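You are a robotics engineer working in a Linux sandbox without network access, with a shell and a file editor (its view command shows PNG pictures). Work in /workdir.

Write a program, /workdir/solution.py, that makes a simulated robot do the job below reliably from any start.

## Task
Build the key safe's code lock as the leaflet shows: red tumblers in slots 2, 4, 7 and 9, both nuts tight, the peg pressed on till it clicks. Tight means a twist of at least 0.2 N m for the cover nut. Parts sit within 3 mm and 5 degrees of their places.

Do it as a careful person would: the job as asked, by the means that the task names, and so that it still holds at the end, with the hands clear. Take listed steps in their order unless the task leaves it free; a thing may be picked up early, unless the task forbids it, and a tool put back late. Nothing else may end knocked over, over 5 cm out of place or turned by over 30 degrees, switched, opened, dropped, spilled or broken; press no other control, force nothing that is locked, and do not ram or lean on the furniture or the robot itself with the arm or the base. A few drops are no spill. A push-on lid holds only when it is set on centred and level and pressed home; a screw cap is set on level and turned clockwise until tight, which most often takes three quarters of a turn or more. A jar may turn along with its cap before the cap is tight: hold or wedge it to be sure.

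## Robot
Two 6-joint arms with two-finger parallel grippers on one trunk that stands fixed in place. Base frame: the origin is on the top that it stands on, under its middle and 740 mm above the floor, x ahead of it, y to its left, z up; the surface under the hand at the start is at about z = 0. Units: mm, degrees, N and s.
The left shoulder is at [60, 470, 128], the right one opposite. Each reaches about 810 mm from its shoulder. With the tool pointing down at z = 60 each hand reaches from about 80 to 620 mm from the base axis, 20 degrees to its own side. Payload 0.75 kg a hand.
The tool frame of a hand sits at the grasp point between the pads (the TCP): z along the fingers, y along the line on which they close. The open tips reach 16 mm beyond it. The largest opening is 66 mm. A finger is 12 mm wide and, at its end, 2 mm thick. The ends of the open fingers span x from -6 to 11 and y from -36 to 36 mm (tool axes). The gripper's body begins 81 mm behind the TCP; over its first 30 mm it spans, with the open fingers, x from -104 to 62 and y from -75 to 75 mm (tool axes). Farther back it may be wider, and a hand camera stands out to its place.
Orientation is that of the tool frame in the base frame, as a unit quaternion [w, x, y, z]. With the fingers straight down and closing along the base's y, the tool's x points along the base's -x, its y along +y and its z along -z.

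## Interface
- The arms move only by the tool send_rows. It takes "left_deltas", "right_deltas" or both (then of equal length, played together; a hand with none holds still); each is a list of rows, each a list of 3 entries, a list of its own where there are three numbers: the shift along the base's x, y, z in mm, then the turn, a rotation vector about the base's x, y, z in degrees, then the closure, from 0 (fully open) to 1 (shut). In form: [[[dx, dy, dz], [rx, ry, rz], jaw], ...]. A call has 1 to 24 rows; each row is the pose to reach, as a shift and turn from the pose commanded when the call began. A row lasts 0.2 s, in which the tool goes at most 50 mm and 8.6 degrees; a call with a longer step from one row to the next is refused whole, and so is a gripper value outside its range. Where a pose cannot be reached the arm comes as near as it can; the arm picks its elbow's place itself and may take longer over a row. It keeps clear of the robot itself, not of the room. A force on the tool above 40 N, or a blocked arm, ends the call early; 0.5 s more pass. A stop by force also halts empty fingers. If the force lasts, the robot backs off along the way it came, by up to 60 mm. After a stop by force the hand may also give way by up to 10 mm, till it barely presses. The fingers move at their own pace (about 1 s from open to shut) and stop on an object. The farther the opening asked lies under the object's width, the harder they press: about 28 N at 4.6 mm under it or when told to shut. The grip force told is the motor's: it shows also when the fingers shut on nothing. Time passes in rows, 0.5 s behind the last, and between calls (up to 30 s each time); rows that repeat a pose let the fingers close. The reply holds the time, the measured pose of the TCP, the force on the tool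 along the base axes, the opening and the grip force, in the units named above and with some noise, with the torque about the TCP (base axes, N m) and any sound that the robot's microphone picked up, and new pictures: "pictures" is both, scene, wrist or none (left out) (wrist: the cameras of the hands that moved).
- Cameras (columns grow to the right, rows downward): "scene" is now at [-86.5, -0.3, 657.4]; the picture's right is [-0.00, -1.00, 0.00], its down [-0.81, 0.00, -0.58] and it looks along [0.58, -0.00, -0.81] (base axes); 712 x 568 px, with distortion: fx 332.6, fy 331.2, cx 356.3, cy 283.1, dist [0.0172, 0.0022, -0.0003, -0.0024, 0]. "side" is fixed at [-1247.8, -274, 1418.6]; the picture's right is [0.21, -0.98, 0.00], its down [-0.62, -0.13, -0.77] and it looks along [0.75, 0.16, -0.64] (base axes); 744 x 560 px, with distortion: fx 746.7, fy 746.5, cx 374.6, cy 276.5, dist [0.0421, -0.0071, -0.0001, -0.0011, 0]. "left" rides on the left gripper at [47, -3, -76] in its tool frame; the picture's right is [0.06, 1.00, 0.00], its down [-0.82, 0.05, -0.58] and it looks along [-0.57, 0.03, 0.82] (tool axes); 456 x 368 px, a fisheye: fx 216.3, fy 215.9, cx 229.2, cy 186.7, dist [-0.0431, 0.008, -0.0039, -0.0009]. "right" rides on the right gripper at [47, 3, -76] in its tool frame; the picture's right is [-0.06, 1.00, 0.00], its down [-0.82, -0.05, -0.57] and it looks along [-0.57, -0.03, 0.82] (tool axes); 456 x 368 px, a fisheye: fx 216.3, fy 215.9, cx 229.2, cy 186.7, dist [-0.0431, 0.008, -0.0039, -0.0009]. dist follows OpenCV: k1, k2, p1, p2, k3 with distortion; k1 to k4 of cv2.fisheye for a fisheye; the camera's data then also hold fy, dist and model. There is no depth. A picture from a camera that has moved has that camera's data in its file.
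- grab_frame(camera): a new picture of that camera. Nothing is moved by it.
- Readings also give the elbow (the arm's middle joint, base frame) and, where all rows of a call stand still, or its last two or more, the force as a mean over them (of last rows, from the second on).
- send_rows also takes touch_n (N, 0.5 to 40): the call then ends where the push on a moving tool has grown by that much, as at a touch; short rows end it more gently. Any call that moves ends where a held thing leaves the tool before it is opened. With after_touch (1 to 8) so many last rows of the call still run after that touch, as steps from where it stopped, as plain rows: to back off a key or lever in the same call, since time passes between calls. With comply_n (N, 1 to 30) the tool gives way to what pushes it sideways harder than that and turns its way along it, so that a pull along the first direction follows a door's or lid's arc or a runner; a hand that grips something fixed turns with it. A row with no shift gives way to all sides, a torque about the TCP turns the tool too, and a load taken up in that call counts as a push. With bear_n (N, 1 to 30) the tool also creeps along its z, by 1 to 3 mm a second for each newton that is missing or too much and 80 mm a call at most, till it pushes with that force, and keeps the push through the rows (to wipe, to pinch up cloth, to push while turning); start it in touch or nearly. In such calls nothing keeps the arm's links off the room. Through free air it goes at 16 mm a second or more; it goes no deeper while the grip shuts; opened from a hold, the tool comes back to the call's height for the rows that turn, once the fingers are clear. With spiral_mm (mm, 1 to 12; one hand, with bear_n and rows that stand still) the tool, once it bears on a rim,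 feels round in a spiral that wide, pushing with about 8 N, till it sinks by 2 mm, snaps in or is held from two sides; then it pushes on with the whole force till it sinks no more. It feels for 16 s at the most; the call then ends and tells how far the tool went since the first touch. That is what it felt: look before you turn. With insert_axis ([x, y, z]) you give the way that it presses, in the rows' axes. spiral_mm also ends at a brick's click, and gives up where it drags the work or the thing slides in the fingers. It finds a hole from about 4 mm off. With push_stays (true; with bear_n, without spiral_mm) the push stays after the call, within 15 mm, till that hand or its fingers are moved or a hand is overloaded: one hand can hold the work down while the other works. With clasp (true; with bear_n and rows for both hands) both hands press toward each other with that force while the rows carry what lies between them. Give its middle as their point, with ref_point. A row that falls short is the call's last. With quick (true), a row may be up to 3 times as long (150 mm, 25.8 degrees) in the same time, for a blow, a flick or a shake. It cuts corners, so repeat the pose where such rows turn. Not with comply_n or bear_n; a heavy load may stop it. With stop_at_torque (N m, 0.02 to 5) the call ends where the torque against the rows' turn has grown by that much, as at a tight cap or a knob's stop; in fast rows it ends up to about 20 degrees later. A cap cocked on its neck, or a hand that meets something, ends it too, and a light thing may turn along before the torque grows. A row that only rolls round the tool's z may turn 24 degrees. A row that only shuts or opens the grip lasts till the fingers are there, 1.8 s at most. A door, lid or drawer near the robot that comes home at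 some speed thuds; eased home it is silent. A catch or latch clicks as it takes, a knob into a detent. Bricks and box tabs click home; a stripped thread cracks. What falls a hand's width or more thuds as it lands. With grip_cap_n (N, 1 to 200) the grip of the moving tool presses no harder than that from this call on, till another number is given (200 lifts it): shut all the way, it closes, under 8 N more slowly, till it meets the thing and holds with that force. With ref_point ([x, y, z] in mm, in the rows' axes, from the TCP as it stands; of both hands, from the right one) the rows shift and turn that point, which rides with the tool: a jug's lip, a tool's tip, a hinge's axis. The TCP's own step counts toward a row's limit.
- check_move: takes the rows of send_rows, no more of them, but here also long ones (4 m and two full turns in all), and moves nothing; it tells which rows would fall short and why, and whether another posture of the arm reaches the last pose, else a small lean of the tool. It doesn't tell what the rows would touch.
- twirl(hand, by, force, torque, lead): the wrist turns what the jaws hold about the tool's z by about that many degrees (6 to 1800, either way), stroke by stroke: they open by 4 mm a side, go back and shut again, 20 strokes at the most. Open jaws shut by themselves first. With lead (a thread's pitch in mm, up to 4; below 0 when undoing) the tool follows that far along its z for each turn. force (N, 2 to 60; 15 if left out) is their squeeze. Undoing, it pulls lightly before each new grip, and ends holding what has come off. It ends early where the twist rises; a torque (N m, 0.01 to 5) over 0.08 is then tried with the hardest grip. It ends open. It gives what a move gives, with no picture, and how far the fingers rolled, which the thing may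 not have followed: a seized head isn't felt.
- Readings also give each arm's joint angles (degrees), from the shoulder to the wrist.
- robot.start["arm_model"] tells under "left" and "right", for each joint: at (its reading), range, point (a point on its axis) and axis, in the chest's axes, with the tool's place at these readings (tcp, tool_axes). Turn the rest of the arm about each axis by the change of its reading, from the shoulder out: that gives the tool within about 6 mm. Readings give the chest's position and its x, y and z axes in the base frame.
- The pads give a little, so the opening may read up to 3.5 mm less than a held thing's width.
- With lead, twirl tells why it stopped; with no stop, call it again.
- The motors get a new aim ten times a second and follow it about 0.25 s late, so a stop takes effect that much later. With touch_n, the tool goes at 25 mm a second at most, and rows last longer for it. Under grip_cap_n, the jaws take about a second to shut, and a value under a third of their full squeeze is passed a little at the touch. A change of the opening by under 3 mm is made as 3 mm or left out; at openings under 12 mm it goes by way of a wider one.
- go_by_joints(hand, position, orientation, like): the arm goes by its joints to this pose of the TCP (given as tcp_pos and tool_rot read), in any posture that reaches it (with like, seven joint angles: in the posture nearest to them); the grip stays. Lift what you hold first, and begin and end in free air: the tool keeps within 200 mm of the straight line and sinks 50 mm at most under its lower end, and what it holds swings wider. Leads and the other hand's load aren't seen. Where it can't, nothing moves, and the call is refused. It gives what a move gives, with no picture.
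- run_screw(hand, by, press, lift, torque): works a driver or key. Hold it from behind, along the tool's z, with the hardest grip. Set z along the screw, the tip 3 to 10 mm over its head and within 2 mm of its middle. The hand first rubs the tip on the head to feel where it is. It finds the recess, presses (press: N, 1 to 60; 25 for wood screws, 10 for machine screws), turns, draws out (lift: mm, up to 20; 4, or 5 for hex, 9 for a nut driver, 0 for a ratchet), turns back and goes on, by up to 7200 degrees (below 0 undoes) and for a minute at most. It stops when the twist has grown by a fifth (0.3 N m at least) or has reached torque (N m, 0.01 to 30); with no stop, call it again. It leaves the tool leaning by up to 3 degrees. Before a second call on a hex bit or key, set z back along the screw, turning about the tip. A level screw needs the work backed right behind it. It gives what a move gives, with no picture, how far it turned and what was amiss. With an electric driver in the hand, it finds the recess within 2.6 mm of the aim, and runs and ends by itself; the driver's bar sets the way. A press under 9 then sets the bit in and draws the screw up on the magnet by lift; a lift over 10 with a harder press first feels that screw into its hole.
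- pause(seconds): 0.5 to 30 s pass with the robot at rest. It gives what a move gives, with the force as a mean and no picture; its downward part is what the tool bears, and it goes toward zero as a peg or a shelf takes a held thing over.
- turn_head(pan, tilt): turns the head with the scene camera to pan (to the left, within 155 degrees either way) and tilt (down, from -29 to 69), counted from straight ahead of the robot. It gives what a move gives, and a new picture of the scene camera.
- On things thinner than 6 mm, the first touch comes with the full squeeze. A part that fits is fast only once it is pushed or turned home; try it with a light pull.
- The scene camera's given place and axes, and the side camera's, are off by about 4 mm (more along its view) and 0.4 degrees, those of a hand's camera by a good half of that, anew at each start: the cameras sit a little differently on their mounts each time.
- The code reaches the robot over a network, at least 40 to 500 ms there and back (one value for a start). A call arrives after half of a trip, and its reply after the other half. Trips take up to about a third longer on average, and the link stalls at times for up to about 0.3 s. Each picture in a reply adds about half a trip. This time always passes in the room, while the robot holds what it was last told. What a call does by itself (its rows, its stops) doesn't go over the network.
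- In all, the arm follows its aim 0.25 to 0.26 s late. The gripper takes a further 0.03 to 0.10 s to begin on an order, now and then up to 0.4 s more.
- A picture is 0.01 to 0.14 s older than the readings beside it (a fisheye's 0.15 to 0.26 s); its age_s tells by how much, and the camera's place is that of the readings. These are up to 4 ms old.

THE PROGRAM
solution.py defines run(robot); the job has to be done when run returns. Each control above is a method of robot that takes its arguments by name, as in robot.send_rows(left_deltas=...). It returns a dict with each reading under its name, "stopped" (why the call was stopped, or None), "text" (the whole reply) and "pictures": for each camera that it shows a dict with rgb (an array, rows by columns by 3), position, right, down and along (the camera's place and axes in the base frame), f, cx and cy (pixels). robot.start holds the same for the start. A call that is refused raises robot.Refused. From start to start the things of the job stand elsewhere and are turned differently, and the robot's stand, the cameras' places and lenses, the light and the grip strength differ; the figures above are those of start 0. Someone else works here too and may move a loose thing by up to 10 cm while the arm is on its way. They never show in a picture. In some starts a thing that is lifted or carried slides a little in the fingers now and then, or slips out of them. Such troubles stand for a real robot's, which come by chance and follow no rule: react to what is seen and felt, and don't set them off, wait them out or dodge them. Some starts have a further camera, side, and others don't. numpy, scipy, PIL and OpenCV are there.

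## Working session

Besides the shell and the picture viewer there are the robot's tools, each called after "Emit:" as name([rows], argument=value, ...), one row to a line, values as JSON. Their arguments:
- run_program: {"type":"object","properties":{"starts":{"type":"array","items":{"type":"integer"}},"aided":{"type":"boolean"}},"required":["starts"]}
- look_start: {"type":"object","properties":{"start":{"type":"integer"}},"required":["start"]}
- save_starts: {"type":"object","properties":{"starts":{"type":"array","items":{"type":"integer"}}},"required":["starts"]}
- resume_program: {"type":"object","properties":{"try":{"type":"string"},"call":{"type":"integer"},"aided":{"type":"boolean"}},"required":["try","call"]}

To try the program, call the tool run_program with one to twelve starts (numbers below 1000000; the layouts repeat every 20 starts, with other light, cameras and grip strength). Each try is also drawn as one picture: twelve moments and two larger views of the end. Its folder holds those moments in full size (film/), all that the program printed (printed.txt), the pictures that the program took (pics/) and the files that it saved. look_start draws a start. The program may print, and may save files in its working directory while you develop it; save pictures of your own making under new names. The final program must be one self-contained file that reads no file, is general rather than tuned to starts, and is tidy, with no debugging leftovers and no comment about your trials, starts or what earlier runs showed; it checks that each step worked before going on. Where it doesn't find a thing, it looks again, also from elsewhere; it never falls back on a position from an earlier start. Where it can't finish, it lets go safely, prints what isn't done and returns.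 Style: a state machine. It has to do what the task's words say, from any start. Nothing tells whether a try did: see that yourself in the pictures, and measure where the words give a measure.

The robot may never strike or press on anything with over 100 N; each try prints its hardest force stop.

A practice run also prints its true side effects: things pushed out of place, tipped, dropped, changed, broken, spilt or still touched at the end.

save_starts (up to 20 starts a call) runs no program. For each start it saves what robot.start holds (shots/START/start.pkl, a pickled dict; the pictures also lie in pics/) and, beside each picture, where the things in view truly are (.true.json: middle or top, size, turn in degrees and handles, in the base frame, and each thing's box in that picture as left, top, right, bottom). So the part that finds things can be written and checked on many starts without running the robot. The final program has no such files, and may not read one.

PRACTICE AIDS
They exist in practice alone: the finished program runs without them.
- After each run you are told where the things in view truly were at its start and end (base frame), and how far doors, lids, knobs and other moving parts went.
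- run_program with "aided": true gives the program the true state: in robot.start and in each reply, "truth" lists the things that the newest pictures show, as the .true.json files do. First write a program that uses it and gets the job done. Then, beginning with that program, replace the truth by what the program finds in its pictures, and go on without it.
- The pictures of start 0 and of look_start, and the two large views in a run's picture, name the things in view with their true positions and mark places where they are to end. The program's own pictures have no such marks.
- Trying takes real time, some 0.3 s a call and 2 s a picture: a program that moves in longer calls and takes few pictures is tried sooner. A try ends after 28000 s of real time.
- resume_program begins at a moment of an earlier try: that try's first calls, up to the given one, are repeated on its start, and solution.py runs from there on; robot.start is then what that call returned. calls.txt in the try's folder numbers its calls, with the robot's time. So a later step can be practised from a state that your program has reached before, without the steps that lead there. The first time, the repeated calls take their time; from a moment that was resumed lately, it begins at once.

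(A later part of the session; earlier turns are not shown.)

View /workdir/tmp/a.png

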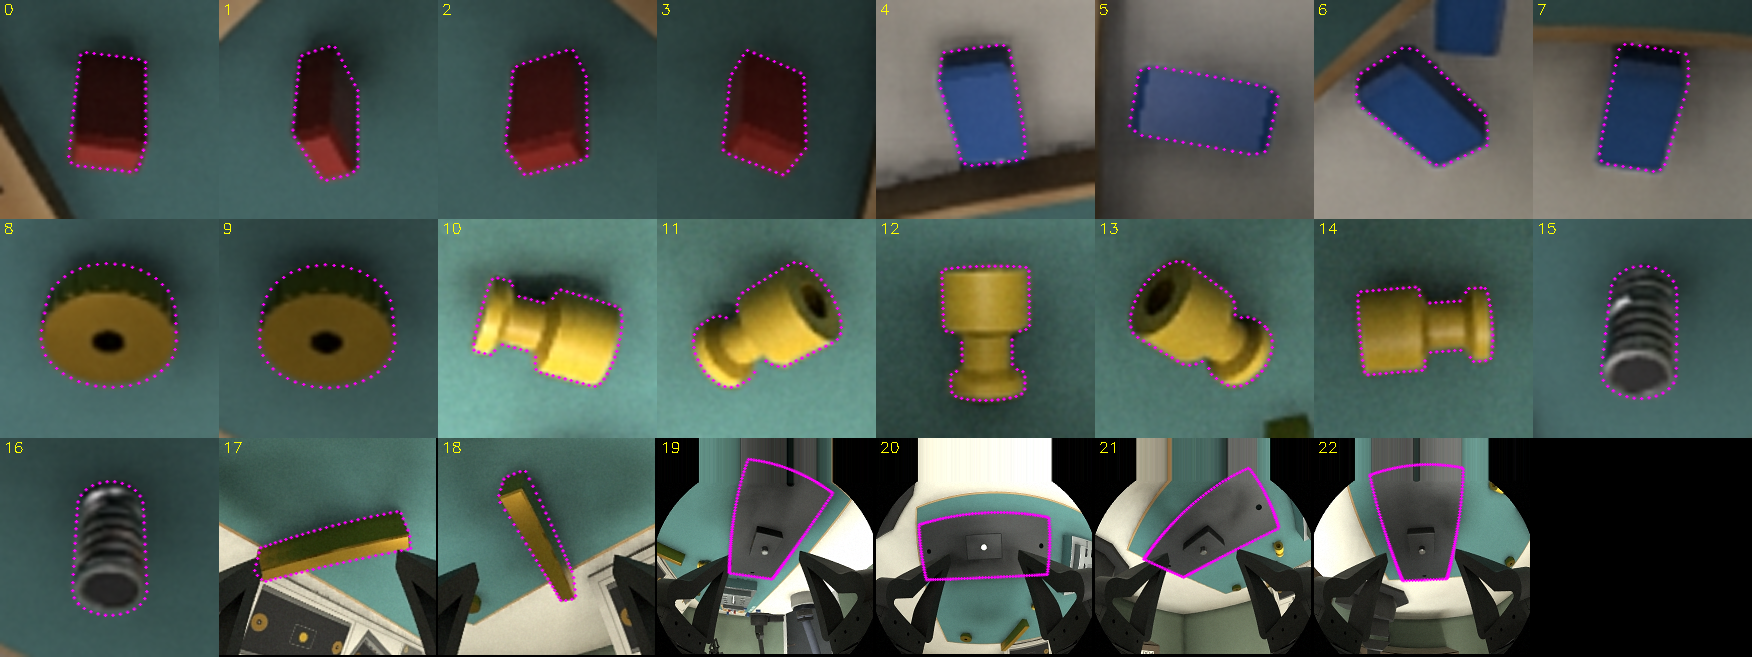

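```bash
cd /workdir && ls -la . src dev && wc -l src/*.py dev/*.py && cat src/10_geometry.py src/20_view.py
```

```text
.:
total 68
drwxr-xr-x  9 agent agent  4096 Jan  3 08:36 .
drwxr-xr-x 22 root  root   4096 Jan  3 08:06 ..
drwxr-xr-x  2 agent agent  4096 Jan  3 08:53 dev
-rw-r--r--  1 agent agent   943 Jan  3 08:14 mont.py
drwxr-xr-x  2 agent agent  4096 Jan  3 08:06 pics
drwxr-xr-x 26 agent agent  4096 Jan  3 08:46 runs
drwxr-xr-x 22 agent agent  4096 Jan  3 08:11 shots
-rw-r--r--  1 agent agent 28437 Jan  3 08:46 solution.py
drwxr-xr-x  2 agent agent  4096 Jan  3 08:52 src
drwxr-xr-x  3 agent agent  4096 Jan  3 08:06 start0
drwxr-xr-x  2 agent agent  4096 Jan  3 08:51 tmp

dev:
total 64
drwxr-xr-x 2 agent agent 4096 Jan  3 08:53 .
drwxr-xr-x 9 agent agent 4096 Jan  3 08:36 ..
-rw-r--r-- 1 agent agent 1094 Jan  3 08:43 an2.py
-rw-r--r-- 1 agent agent 1407 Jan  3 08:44 an3.py
-rw-r--r-- 1 agent agent 7199 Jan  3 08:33 ba.py
-rw-r--r-- 1 agent agent 1977 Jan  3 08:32 cam0.py
-rw-r--r-- 1 agent agent 1457 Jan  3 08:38 e1.py
-rw-r--r-- 1 agent agent 2042 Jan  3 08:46 e2.py
-rw-r--r-- 1 agent agent 1326 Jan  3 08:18 exp_ident.py
-rw-r--r-- 1 agent agent 3816 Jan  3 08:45 fingerba.py
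-rw-r--r-- 1 agent agent 2195 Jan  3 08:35 kfit.py
-rw-r--r-- 1 agent agent 2861 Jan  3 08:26 kin0.py
-rw-r--r-- 1 agent agent  887 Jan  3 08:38 rec.py
-rw-r--r-- 1 agent agent 2956 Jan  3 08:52 shapeba.py
-rw-r--r-- 1 agent agent 1815 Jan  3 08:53 t_scene.py

src:
total 52
drwxr-xr-x 2 agent agent  4096 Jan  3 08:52 .
drwxr-xr-x 9 agent agent  4096 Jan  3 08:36 ..
-rw-r--r-- 1 agent agent  2465 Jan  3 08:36 10_geometry.py
-rw-r--r-- 1 agent agent  3954 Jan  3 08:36 20_view.py
-rw-r--r-- 1 agent agent  6839 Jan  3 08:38 30_board.py
-rw-r--r-- 1 agent agent 12998 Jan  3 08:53 40_parts.py
-rw-r--r-- 1 agent agent 12250 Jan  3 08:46 50_arm.py
   81 src/10_geometry.py
   76 src/20_view.py
  144 src/30_board.py
  249 src/40_parts.py
  223 src/50_arm.py
   20 dev/an2.py
   19 dev/an3.py
  116 dev/ba.py
   33 dev/cam0.py
   24 dev/e1.py
   37 dev/e2.py
   25 dev/exp_ident.py
   65 dev/fingerba.py
   38 dev/kfit.py
   56 dev/kin0.py
   20 dev/rec.py
   39 dev/shapeba.py
   26 dev/t_scene.py
 1291 total
"""Builds the key safe's code lock with two arms.

Poses are 4x4 matrices in mm and degrees. Unless named otherwise they are in the board frame:
its origin is on the table under the middle of the lock body, its axes are the board's.
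"""
import itertools
from dataclasses import dataclass, field

import cv2
import numpy as np
from scipy.spatial import ConvexHull
from scipy.spatial.transform import Rotation

inv = np.linalg.inv
norm = np.linalg.norm
X, Y, Z = 0, 1, 2


# ---------------------------------------------------------------- geometry

def shift(x=0.0, y=0.0, z=0.0):
    x, y, z = np.broadcast_arrays(x, y, z)
    pose = np.tile(np.eye(4), x.shape + (1, 1))
    pose[..., :3, 3] = np.stack([x, y, z], -1)
    return pose


def turn(axis, degrees):
    angle = np.radians(degrees)
    pose = np.tile(np.eye(4), np.shape(angle) + (1, 1))
    i, j = (axis + 1) % 3, (axis + 2) % 3
    pose[..., i, i] = pose[..., j, j] = np.cos(angle)
    pose[..., j, i] = np.sin(angle)
    pose[..., i, j] = -np.sin(angle)
    return pose


def twist(vector):
    """The pose given by a shift and a rotation vector."""
    pose = np.eye(4)
    pose[:3, :3] = cv2.Rodrigues(np.radians(vector[3:6]))[0]
    pose[:3, 3] = vector[:3]
    return pose


def untwist(pose):
    return np.r_[pose[:3, 3], Rotation.from_matrix(pose[:3, :3]).as_rotvec(degrees=True)]


def nudge(pose, vector):
    """The pose shifted along, and turned on the spot about, the axes of its parent frame."""
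    moved = twist(vector)
    moved[:3, :3] = moved[:3, :3] @ pose[:3, :3]
    moved[:3, 3] += pose[:3, 3]
    return moved


def gap(start, end):
    """The vector that nudges one pose onto another."""
    return np.r_[end[:3, 3] - start[:3, 3], untwist(end @ inv(start))[3:]]


def carry(pose, points):
    return np.atleast_2d(points) @ np.swapaxes(pose[..., :3, :3], -1, -2) + pose[..., None, :3, 3]


def unit(vectors):
    return vectors / (norm(vectors, axis=-1, keepdims=True) + 1e-12)


def solve(residuals, x, prior, scale, steps=3):
    """Robust least squares with a zero-mean prior; gives the solution and its information."""
    for _ in range(steps):
        r = residuals(x)
        jacobian = np.array([residuals(x + step) - r for step in np.eye(len(x)) * 0.01]).T * 100
        weighted = jacobian.T / (1 + (r / scale) ** 2)
        information = weighted @ jacobian
        x = x - np.linalg.solve(information + prior, weighted @ r + prior @ x)
    return x, information


# ---------------------------------------------------------------- pictures

class View:
    """One picture with its lens and the pose of its camera."""

    def __init__(self, picture):
        self.rgb = cv2.GaussianBlur(np.asarray(picture["rgb"], np.float32), (0, 0), 0.7)
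        self.focal = np.array([picture["f"], picture.get("fy", picture["f"])])
        self.centre = np.array([picture["cx"], picture["cy"]])
        self.fisheye = picture.get("model") == "fisheye"
        self.dist = np.array(picture.get("dist", [0] * 5), float)
        axes = np.array([picture["right"], picture["down"], picture["along"]]).T
        self.pose = shift(*picture["position"])
        self.pose[:3, :3] = Rotation.from_matrix(axes).as_matrix()
        self.clear = np.ones(self.rgb.shape[:2], np.uint8)
        if self.fisheye:
            rows, columns = np.indices(self.clear.shape)
            self.clear[np.hypot(columns - self.centre[0], rows - self.centre[1]) > self.focal[0]] = 0

    def project(self, points, pose=None):
        pose = self.pose if pose is None else pose
        p = (points - pose[:3, 3]) @ pose[:3, :3]
        k = self.dist
        if self.fisheye:
            r = np.hypot(p[..., 0], p[..., 1]) + 1e-9
            angle = np.arctan2(r, p[..., 2])
            a = np.minimum(angle, 1.3) ** 2
            bent = angle * (1 + a * (k[0] + a * (k[1] + a * (k[2] + a * k[3]))))
            return p[..., :2] * (bent / r)[..., None] * self.focal + self.centre
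        depth = np.maximum(p[..., 2], 0.25 * norm(p, axis=-1))
        x, y = p[..., 0] / depth, p[..., 1] / depth
        r = x * x + y * y
        gain = 1 + r * (k[0] + r * (k[1] + r * k[4]))
        return np.stack([x * gain + 2 * k[2] * x * y + k[3] * (r + 2 * x * x),
                         y * gain + 2 * k[3] * x * y + k[2] * (r + 2 * y * y)], -1) * self.focal + self.centre

    def rays(self, pixels):
        plane = ((np.reshape(pixels, (-1, 1, 2)) - self.centre) / self.focal).astype(float)
        undistort = cv2.fisheye.undistortPoints if self.fisheye else cv2.undistortPoints
        plane = undistort(plane, np.eye(3), self.dist)[:, 0]
        return unit(np.c_[plane, np.ones(len(plane))]) @ self.pose[:3, :3].T

    def hit(self, pixels, height):
        """Where the pixels' rays meet the level plane at that height."""
        rays, eye = self.rays(pixels), self.pose[:3, 3]
        return eye + rays * ((height - eye[2]) / np.minimum(rays[:, 2], -1e-3))[:, None]


def sample(image, pixels):
    grid = np.reshape(pixels, (-1, pixels.shape[-2], 2)).astype(np.float32) if pixels.size else None
    if grid is None:
        return np.zeros(pixels.shape[:-1] + image.shape[2:], image.dtype)
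    return cv2.remap(image, grid, None, cv2.INTER_LINEAR).reshape(pixels.shape[:-1] + image.shape[2:])


def edge_normals(view, points, tangents, outwards, pose=None):
    """Pixels of edge points, their normals in the picture and the pixels per mm along those."""
    pixels = view.project(points, pose)
    along = view.project(points + 0.1 * tangents, pose) - pixels
    normals = unit(np.c_[along[:, 1], -along[:, 0]])
    gain = 10 * np.sum((view.project(points + 0.1 * outwards, pose) - pixels) * normals, 1)
    return pixels, normals * np.sign(gain)[:, None], np.abs(gain)


def seek_edges(image, pixels, normals, reach):
    """Where the image falls most steeply along each normal, and how steeply (0: nowhere)."""
    steps = np.arange(-reach - 1, reach + 1.01, 0.5)
    profile = sample(image, pixels[:, None] + normals[:, None] * steps[:, None])
    fall = (profile[:, :-4] - profile[:, 4:]) / 2
    best = fall.argmax(1)
    inner = best.clip(1, fall.shape[1] - 2)
    before, peak, after = (fall[np.arange(len(best)), inner + i] for i in (-1, 0, 1))
    offset = steps[2:-2][inner] + (0.25 * (before - after) / np.minimum(before - 2 * peak + after, -1e-6)).clip(-1, 1)
    return pixels + normals * offset[:, None], np.where(best == inner, peak, 0)
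```

```bash
cd /workdir && cat src/30_board.py src/40_parts.py
```

```text
# ---------------------------------------------------------------- the board and the lock body

MAT_TOP, BODY_TOP, RAIL_TOP, RACK_TOP = 12.0, 37.0, 52.0, 21.3
SLOTS = {digit: (28.0 if i < 5 else -28.0, 50.0 - 25 * (i % 5))
         for i, digit in enumerate((1, 2, 3, 4, 5, 6, 7, 8, 9, 0))}
CODE = (2, 4, 7, 9)
CHANNEL, POCKET, STUDS = (0.0, 11.0), (0.0, -55.0), ((0.0, 83.0), (0.0, -83.0))
RACKS = ((-45.0, 230.0), (45.0, 230.0))


@dataclass(eq=False)
class Box:
    pose: np.ndarray
    half: np.ndarray


def block(centre, half_x, half_y, top, bottom=0.0):
    return Box(shift(*centre, (top + bottom) / 2), np.array([half_x, half_y, (top - bottom) / 2]))


BOARD = block((45, 0), 160, 350, MAT_TOP)
BODY = block((0, 0), 52, 98, BODY_TOP)
RACK_BOXES = [block(rack, 16, 98, RACK_TOP) for rack in RACKS]
RAILS = [block(stud, 39.4, 7.1, RAIL_TOP) for stud in STUDS]
STUD_BOXES = [block(stud, 3, 3, RAIL_TOP + 19) for stud in STUDS]
FIXTURES = [BOARD, BODY, *RACK_BOXES, *RAILS, *STUD_BOXES]


def in_boxes(boxes, points):
    """The points in each box's own frame, and the boxes' half sizes."""
    return carry(inv([box.pose for box in boxes]), points), np.array([box.half for box in boxes])[:, None]


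def distances(boxes, points):
    """Signed distance of every point from every box."""
    local, half = in_boxes(boxes, points)
    beyond = np.abs(local) - half
    return norm(np.maximum(beyond, 0), axis=-1) + np.minimum(beyond.max(-1), 0)


def hidden(eye, points, boxes, margin=1.5):
    """Which points lie behind one of the boxes; a box does not hide its own surface."""
    local, half = in_boxes(boxes, points)
    way = in_boxes(boxes, eye)[0] - local + 1e-9
    low, high = (-half - margin - local) / way, (half + margin - local) / way
    enter, leave = np.minimum(low, high).max(-1), np.maximum(low, high).min(-1)
    return ((enter > 0) & (enter < 1) & (leave > enter)).any(0)


def rim(centre, half_x, half_y, height, spacing, hole=False):
    """Edge points of a level rectangle: place, direction from bright to dark, kind."""
    rows = []
    for normal in np.array([(1, 0), (-1, 0), (0, 1), (0, -1)]):
        side = np.abs(normal[::-1]) * (half_x, half_y)
        for t in np.linspace(-1, 1, max(4, int(2 * side.max() / spacing) + 1))[1:-1]:
            rows.append([*(centre + normal * (half_x, half_y) + t * side), height, *(-normal if hole else normal), 0])
    return np.array(rows)


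def board_edges():
    """Long outlines, which show from afar, and rims that show only where a wall faces the camera."""
    outlines = [rim((45, 0), 156, 346, MAT_TOP, 10, hole=True), rim((0, 0), 52, 98, BODY_TOP, 6)]
    outlines += [rim(rack, 16, 98, RACK_TOP, 9) for rack in RACKS]
    rims = [rim(slot, 7.55, 4.7, BODY_TOP, 3, hole=True) for slot in SLOTS.values()]
    rims += [rim((x, y + 40 * i), 7.5, 4.5, RACK_TOP, 4, hole=True) for x, y in RACKS for i in range(-2, 3)]
    rims += [rim(CHANNEL, 6.6, 50.7, BODY_TOP, 6, hole=True)] + [rim(stud, 39.4, 7.1, RAIL_TOP, 7) for stud in STUDS]
    around = carry(turn(Z, np.arange(0, 360, 30)), [1, 0, 0])[:, 0]
    rims.append(np.c_[(*POCKET, BODY_TOP) + 7.6 * around, -around])
    return np.vstack(outlines), np.vstack(rims)


OUTLINES, RIMS = board_edges()
EDGE_BIAS = 0.14


def visible_edges(view, edges, boxes):
    points, outwards = edges[:, :3], edges[:, 3:]
    pixels, normals, gain = edge_normals(view, points, np.cross(outwards, [0, 0, 1]), outwards)
    seen = (sample(view.clear, pixels) > 0) & (gain > 0.25)
    seen[seen] = ~hidden(view.pose[:3, 3], points[seen], boxes)
    return points[seen], pixels[seen], normals[seen]


def search_turn(view, boxes):
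    """The turn of the camera that lays the long outlines best on the mat's borders."""
    points, _, normals = visible_edges(view, OUTLINES, boxes)
    red, green = view.rgb[..., 0], view.rgb[..., 1]
    off_mat = np.clip(10 * (red - green) / (red + green + 10) + 1, -1, 1) * view.clear
    off_mat = cv2.GaussianBlur(off_mat, (0, 0), 3)

    def score(vector):
        pixels = view.project(points, view.pose @ twist(vector))
        return np.sum(sample(off_mat, pixels - 4 * normals) - sample(off_mat, pixels + 4 * normals))

    steps = np.arange(-9.1, 9.2, 1.3)
    best = max(itertools.product([0], [0], [0], steps, steps, np.arange(-8, 8.1, 2)), key=score)
    return gap(view.pose, view.pose @ twist(best))


def register(view, boxes, covariance, lost=False):
    """Fits the board's edges. Gives the camera's correction and its information, or None."""
    guess = view.pose
    image = view.rgb[..., 0] / max(np.percentile(view.rgb[::4, ::4, 0], 90), 60)
    x = search_turn(view, boxes) if lost else np.zeros(6)
    for reach in (12, 8, 5, 3, 2, 2) if lost else (7, 4, 2, 2):
        view.pose = nudge(guess, x)
        to_eye = view.pose[:3, 3] - RIMS[:, :3]
        wall_pixels = 10 * view.focal[0] * np.sum(to_eye * RIMS[:, 3:], 1) / np.sum(to_eye ** 2, 1)
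        points, pixels, normals = visible_edges(view, np.vstack([OUTLINES, RIMS[wall_pixels > 3]]), boxes)
        view.pose, expected = guess, len(points)
        found, strength = seek_edges(image, pixels, normals, reach)
        points, found, normals = (a[strength > 0.03] for a in (points, found, normals))
        if len(points) < 15:
            return None

        def residuals(x):
            return np.sum((view.project(points, nudge(guess, x)) - found) * normals, 1) + EDGE_BIAS

        x, information = solve(residuals, x, inv(covariance) * 0.5, reach / 4)
    view.quality = (np.sum(np.abs(residuals(x)) < 1), expected)
    return (x, 2 * information) if np.sum(np.abs(residuals(x)) < 1) > 0.55 * expected else None


def find_base(view):
    """The robot's base in the board frame, from a picture of the head camera; None without a board."""
    white = np.median(view.rgb[view.rgb[..., 2] >= np.percentile(view.rgb[..., 2], 88)], 0)
    red, green, blue = np.moveaxis((view.rgb + 5) / white, -1, 0)
    mat = ((green > 1.27 * red) & (blue > 1.27 * red) & (blue < 1.35 * green)).astype(np.uint8)
    count, labels, stats, _ = cv2.connectedComponentsWithStats(cv2.morphologyEx(mat, cv2.MORPH_OPEN, np.ones((3, 3))))
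    if count < 2:
        return None
    rows, columns = np.nonzero(labels == 1 + stats[1:, cv2.CC_STAT_AREA].argmax())
    centre, size, angle = cv2.minAreaRect(view.hit(np.c_[columns, rows], MAT_TOP)[:, :2].astype(np.float32))
    angle = (angle + (90 if size[0] > size[1] else 0) + 90) % 180 - 90
    reported = view.pose
    view.pose = inv(shift(*centre) @ turn(Z, angle) @ shift(-BOARD.pose[0, 3])) @ reported
    fit = register(view, FIXTURES, np.diag([15, 15, 15, 1, 1, 1]) ** 2)
    if fit is None:
        return None
    view.pose = nudge(view.pose, fit[0])
    base = turn(Z, gap(reported, view.pose)[5])
    return shift(*(view.pose[:2, 3] - (base @ reported)[:2, 3])) @ base


# ---------------------------------------------------------------- the parts and how they are found

def chamfered(half, inset, length):
    """Corners of a block whose top and bottom ends taper."""
    x, y, z = half
    return np.array([np.multiply(corner, signs) for corner in ((x, y, z - length), (x - inset, y - inset, z))
                     for signs in itertools.product((1, -1), repeat=3)])


def lathe(*profile):
    """Corners of a turned shape, from pairs of radius and height."""
    return carry(turn(Z, np.arange(0, 360, 15)), [(radius, 0, height) for radius, height in profile]).reshape(-1, 3)


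@dataclass(eq=False)
class Kind:
    """A sort of part. Its frame is in the middle of its bounding box, with z up as it is built in."""
    name: str
    colour: str
    pieces: list
    rests: list
    round: bool = False
    reversible: bool = True

    def __post_init__(self):
        self.corners = np.vstack(self.pieces)
        self.half = self.corners.max(0)


@dataclass(eq=False)
class Part(Box):
    kind: Kind = None
    score: float = 0.0
    exact: bool = False

    @property
    def centre(self):
        return self.pose[:3, 3]


BLOCK_RESTS = [np.eye(4), turn(X, 90), turn(Y, 90)]
PLATE_TOP, BOSS_TOP, BOSS_HALF = -10.0, 6.0, (15.0, 20.0)
RED = Kind("red tumbler", "red", [chamfered((7, 4, 14), 1.3, 2.5)], BLOCK_RESTS)
BLUE = Kind("blue tumbler", "blue", RED.pieces, BLOCK_RESTS)
SLIDE = Kind("slide", "yellow", [chamfered((50, 6, 12), 1.3, 2)], BLOCK_RESTS[:2])
SPRING = Kind("spring", "steel", [lathe((7, -13), (7, 13))], BLOCK_RESTS[:2], round=True)
NUT = Kind("nut", "yellow", [lathe((13.2, -2.5), (13.2, 6.5)), lathe((8, -6.5), (8, -2.5))],
           [np.eye(4), turn(X, 90), turn(X, 180)], round=True, reversible=False)
PEG = Kind("peg", "yellow", [lathe((9, -13), (9, -0.8)), lathe((5.2, -1), (5.2, 10)), lathe((7.9, 9.6), (7.9, 13))],
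           [np.eye(4), turn(X, 94), turn(X, 180)], round=True, reversible=False)
COVER = Kind("cover", "black", [chamfered((45, 98, 1.5), 0, 0) + (0, 0, PLATE_TOP - 1.5),
                                chamfered((*BOSS_HALF, 8), 0, 0) + (0, 0, BOSS_TOP - 8), lathe((4, BOSS_TOP), (4, 13))],
             [np.eye(4)], reversible=False)
KINDS = [COVER, SLIDE, NUT, PEG, RED, BLUE, SPRING]
MAT_GRID = np.array(list(itertools.product(range(-105, 200, 8), range(-340, 341, 8), [MAT_TOP])))


def disc(size):
    return cv2.getStructuringElement(cv2.MORPH_ELLIPSE, (int(size) | 1,) * 2)


def tints(rgb):
    """For each colour, a contrast that is about zero or less on table, mat, wood and metal."""
    red, green, blue = np.moveaxis(rgb, -1, 0)
    return {"red": red - 1.7 * green + 0.7 * blue, "blue": blue - green,
            "yellow": green - blue - 1.4 * np.maximum(red - green, 0)}


def add_cues(view):
    """Gives a placed view, for each colour, a vote from -1 to 1 per pixel and an image for exact edges."""
    pixels = view.project(MAT_GRID)
    mat = sample(view.rgb, pixels)[sample(view.clear, pixels) > 0]
    mat = np.vstack([mat[(mat[:, 1] > 1.2 * mat[:, 0]) & (mat[:, 1] > 25)], (80, 117, 110)])
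    rgb = (view.rgb / np.median(mat / mat[:, 1:2], 0) * (65, 100, 102) / np.percentile(mat[:, 1], 75)).astype(np.float32)
    log = np.log(rgb + 4)
    chroma, view.edges = tints(log), tints(rgb)
    view.votes = {colour: ((chroma[colour] - limit) / 0.1).clip(-1, 1)
                  for colour, limit in (("red", 0.2), ("blue", 0.17), ("yellow", 0.35))}
    view.votes["yellow"][(view.rgb[..., 1] > 240) & (chroma["yellow"] > 0.12) & (chroma["yellow"] < 0.4)] = 0.3
    grey = np.minimum((log[..., 0] - log[..., 1] + 0.3) / 0.06, (0.2 - np.abs(chroma["blue"])) / 0.06)
    grey = np.minimum(grey, -view.votes["red"]).clip(-1, 1)
    size = 7 if view.fisheye else 3
    light = log[..., 1]
    groove = np.minimum((cv2.morphologyEx(light, cv2.MORPH_CLOSE, disc(5 * size)) - light - 0.4) / 0.1, grey)
    steel = np.minimum(cv2.dilate(groove, disc(size)), cv2.morphologyEx(grey, cv2.MORPH_CLOSE, disc(size)))
    view.votes["steel"] = cv2.morphologyEx(steel, cv2.MORPH_OPEN, disc(size)).clip(-1, 1)
    view.votes["black"] = np.minimum(grey, (np.log(105) - light) / 0.1).clip(-1, 1)
    for colour in ("steel", "black"):
        view.edges[colour] = 15 * cv2.GaussianBlur(view.votes[colour], (0, 0), 1)
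    for votes in view.votes.values():
        votes *= view.clear


def outline(view, kind, pose, count=48):
    """Points on the part's outline as the camera sees it: own frame, pixels, outward normals."""
    eye = carry(inv(pose), view.pose[:3, 3])[0]
    ahead = unit(-eye)
    across = np.linalg.svd(ahead[None])[2][1:]

    def flat(points):
        return ((points - eye) @ across.T / np.maximum((points - eye) @ ahead, 1)[:, None] * norm(eye)).astype(np.float32)

    rings = [piece[cv2.convexHull(flat(piece), returnPoints=False)[:, 0]] for piece in kind.pieces]
    lengths = [np.r_[0, np.cumsum(norm(flat(np.roll(ring, -1, 0)) - flat(ring), axis=1))] for ring in rings]
    spacing = min(max(length[-1] for length in lengths) / count, 4)
    rows = []
    for ring, length in zip(rings, lengths):
        places = np.arange(spacing / 2, length[-1], spacing)
        index = np.searchsorted(length, places) - 1
        sides = np.roll(ring, -1, 0)[index] - ring[index]
        points = ring[index] + sides * ((places - length[index]) / np.diff(length)[index])[:, None]
        others = [flat(other) for other in rings if other is not ring]
        free = [all(cv2.pointPolygonTest(other, point.tolist(), True) < -0.7 for other in others) for point in flat(points)]
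        rows.append(np.hstack([points, unit(sides), unit(points - ring.mean(0))])[free])
    points, tangents, outwards = np.split(np.vstack(rows), 3, 1)
    pixels, normals, _ = edge_normals(view, points, tangents, outwards, inv(pose) @ view.pose)
    return points, pixels, normals


def refine(views, kind, pose, boxes, spread, reaches=(4, 2, 2)):
    """Fits the outline in all views; spread says how free the pose is. Gives pose and share of edges found."""
    x, met, seen = np.zeros(6), 0, 0
    for stage, reach in enumerate(reaches):
        matches, seen, whole = [], 0, 0
        for view in views:
            points, pixels, normals = outline(view, kind, nudge(pose, x))
            shown = (sample(view.clear, pixels) > 0) & ~hidden(view.pose[:3, 3], carry(nudge(pose, x), points), boxes, 0.3)
            seen, whole = seen + shown.sum(), whole + len(shown)
            votes = view.votes[kind.colour]
            image = view.edges[kind.colour] if stage >= len(reaches) - 2 else 15 * votes
            found, strength = seek_edges(image, pixels[shown], normals[shown], reach)
            good = (strength > 1.5) & (sample(votes, found - (2.5 if view.fisheye else 1.2) * normals[shown]) > -0.5)
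            matches.append((view, points[shown][good], found[good], normals[shown][good]))

        def residuals(x):
            moved = nudge(pose, x)
            return np.concatenate([np.sum((view.project(carry(moved, points)) - found) * normals, 1)
                                   for view, points, found, normals in matches])

        x = solve(residuals, x, np.diag(0.5 / np.square(spread)), reach / 3)[0]
        met = np.sum(np.exp(-residuals(x) ** 2 / 2))
    return nudge(pose, x), met / max(seen, 0.2 * whole)


def support_height(points):
    """The height of what a thing rests on at these places."""
    return np.max([(np.abs(points[..., :2] - box.pose[:2, 3]) < box.half[:2]).all(-1) * (box.pose[2, 3] + box.half[2])
                   for box in (BOARD, BODY, *RACK_BOXES)], 0)


def rested(kind, rotation, point, height):
    """The pose in which the part, so turned, rests at that place on a surface of that height."""
    return shift(point[0], point[1], height - carry(rotation, kind.corners)[:, 2].min()) @ rotation


def paint(image, view, kind, pose, value, origin=(0, 0)):
    for piece in kind.pieces:
        pixels = np.round((view.project(carry(pose, piece)) - origin) * 16).astype(np.int32)
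        cv2.fillConvexPoly(image, cv2.convexHull(pixels), value, cv2.LINE_8, 4)
    return image


def postures(kind, leaning):
    """The turns in which a part may be found: resting on a face, or leaning anyhow."""
    rests = kind.rests
    if leaning:
        rests = [turn(X, tilt) @ turn(Z, spin) for tilt in range(0, 91 if kind.reversible else 181, 30)
                 for spin in ([0] if kind.round or tilt == 0 else range(0, 180, 45))]
    step = 30 if leaning else 6 if kind.half.max() > 30 else 15
    span = 180 if kind is COVER or kind.reversible and not leaning else 360
    return [turn(Z, yaw) @ rest for rest in rests
            for yaw in ([0] if kind.round and abs(rest[2, 2]) > 0.99 else range(0, span, step))]


RESTING, FREE = np.array([6, 6, 0.2, 0.3, 0.3, 20]), np.array([6, 6, 6, 20, 20, 20])


def match(views, votes, kind, point, boxes, leaning):
    """The part of that kind which covers most votes near the point, with what it covers in square mm."""
    steps = np.arange(-18, 18.1, 1.5)
    places = np.array(list(itertools.product(point[0] + steps, point[1] + steps, range(-12, 25, 3) if leaning else [0])))
    places[:, 2] = (places[:, 2] + support_height(places)).clip(0)
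    guesses = []
    for rotation in postures(kind, leaning):
        pose, covered = rested(kind, rotation, point, support_height(point)), 0
        centres = places + (0, 0, pose[2, 3] - support_height(point))
        for view, image in zip(views, votes):
            scale = view.focal[0] / norm(view.pose[:3, 3] - point)
            size, reach = int(1.3 * norm(kind.half) * scale) + 2, int(30 * scale) + 2
            middle = view.project(pose[:3, 3])
            shape = paint(np.zeros((2 * size + 1,) * 2, np.float32), view, kind, pose, 1, middle - size)
            window = sample(image, np.dstack(np.meshgrid(*[np.arange(-size - reach, size + reach + 1)] * 2)) + middle)
            response = cv2.matchTemplate(window, shape, cv2.TM_CCORR) / scale ** 2 / len(views)
            covered += sample(response, view.project(centres) - middle + reach)
        guesses.append((covered.max(), shift(*centres[covered.argmax()]) @ rotation))
    guesses.sort(key=lambda guess: -guess[0])
    close = views[0].fisheye
    fits = []
    for covered, pose in guesses[:(8 if leaning else 4) if close else 1]:
        pose, score = refine(views, kind, pose, boxes, FREE if leaning else RESTING, (7, 4, 3, 2, 2) if close else (2, 2))
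        fits.append((Part(pose, kind.half, kind, score, close and score > 0.5), covered))
    return max(fits, key=lambda fit: fit[0].score)


def find_parts(views, within, known, boxes):
    """The parts, other than the known ones, that show at places for which within() holds."""
    parts = []
    for colour in dict.fromkeys(kind.colour for kind in KINDS):
        votes = [view.votes[colour].copy() for view in views]
        open_pixels = [(image > 0).astype(np.uint8) for image in votes]

        def explain(kind, pose):
            for view, image, pixels in zip(views, votes, open_pixels):
                shape = paint(np.zeros_like(pixels), view, kind, pose, 1)
                image[shape > 0] = 0
                pixels[cv2.dilate(shape, disc(7 if view.fisheye else 3)) > 0] = 0

        for part in known + parts:
            explain(part.kind, part.pose)
        if colour in ("steel", "black"):
            for box in FIXTURES[1:]:
                explain(Kind("fixture", colour, [chamfered(box.half, 0, 0)], []), box.pose)
        for view, pixels in zip(views, open_pixels):
            for _ in range(30):
                _, labels, stats, middles = cv2.connectedComponentsWithStats(pixels)
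                points = view.hit(np.nan_to_num(middles), 20)
                areas = stats[:, cv2.CC_STAT_AREA] * (norm(points - view.pose[:3, 3], axis=1) / view.focal[0]) ** 2
                areas *= within(points) & (np.arange(len(areas)) > 0)
                blob = areas.argmax()
                if areas[blob] < (4000 if colour == "black" else 60 if view.fisheye else 30):
                    break
                kinds = [kind for kind in KINDS if kind.colour == colour and (kind is not SLIDE or areas[blob] > 700)]
                best = None
                for leaning in (False, True)[:1 + (len(views) > 1 and colour != "black")]:
                    fits = [match(views, votes, kind, points[blob], boxes, leaning) for kind in kinds]
                    part, covered = max(fits, key=lambda fit: fit[1] * (fit[0].score + 0.3))
                    if covered > 0 and (best is None or part.score > best.score + 0.1):
                        best = part
                    if part.score > 0.7:
                        break
                before = pixels[labels == blob].sum()
                if best is not None:
                    parts.append(best)
                    explain(best.kind, best.pose)
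                if pixels[labels == blob].sum() > 0.85 * before:
                    pixels[labels == blob] = 0
    return parts
```

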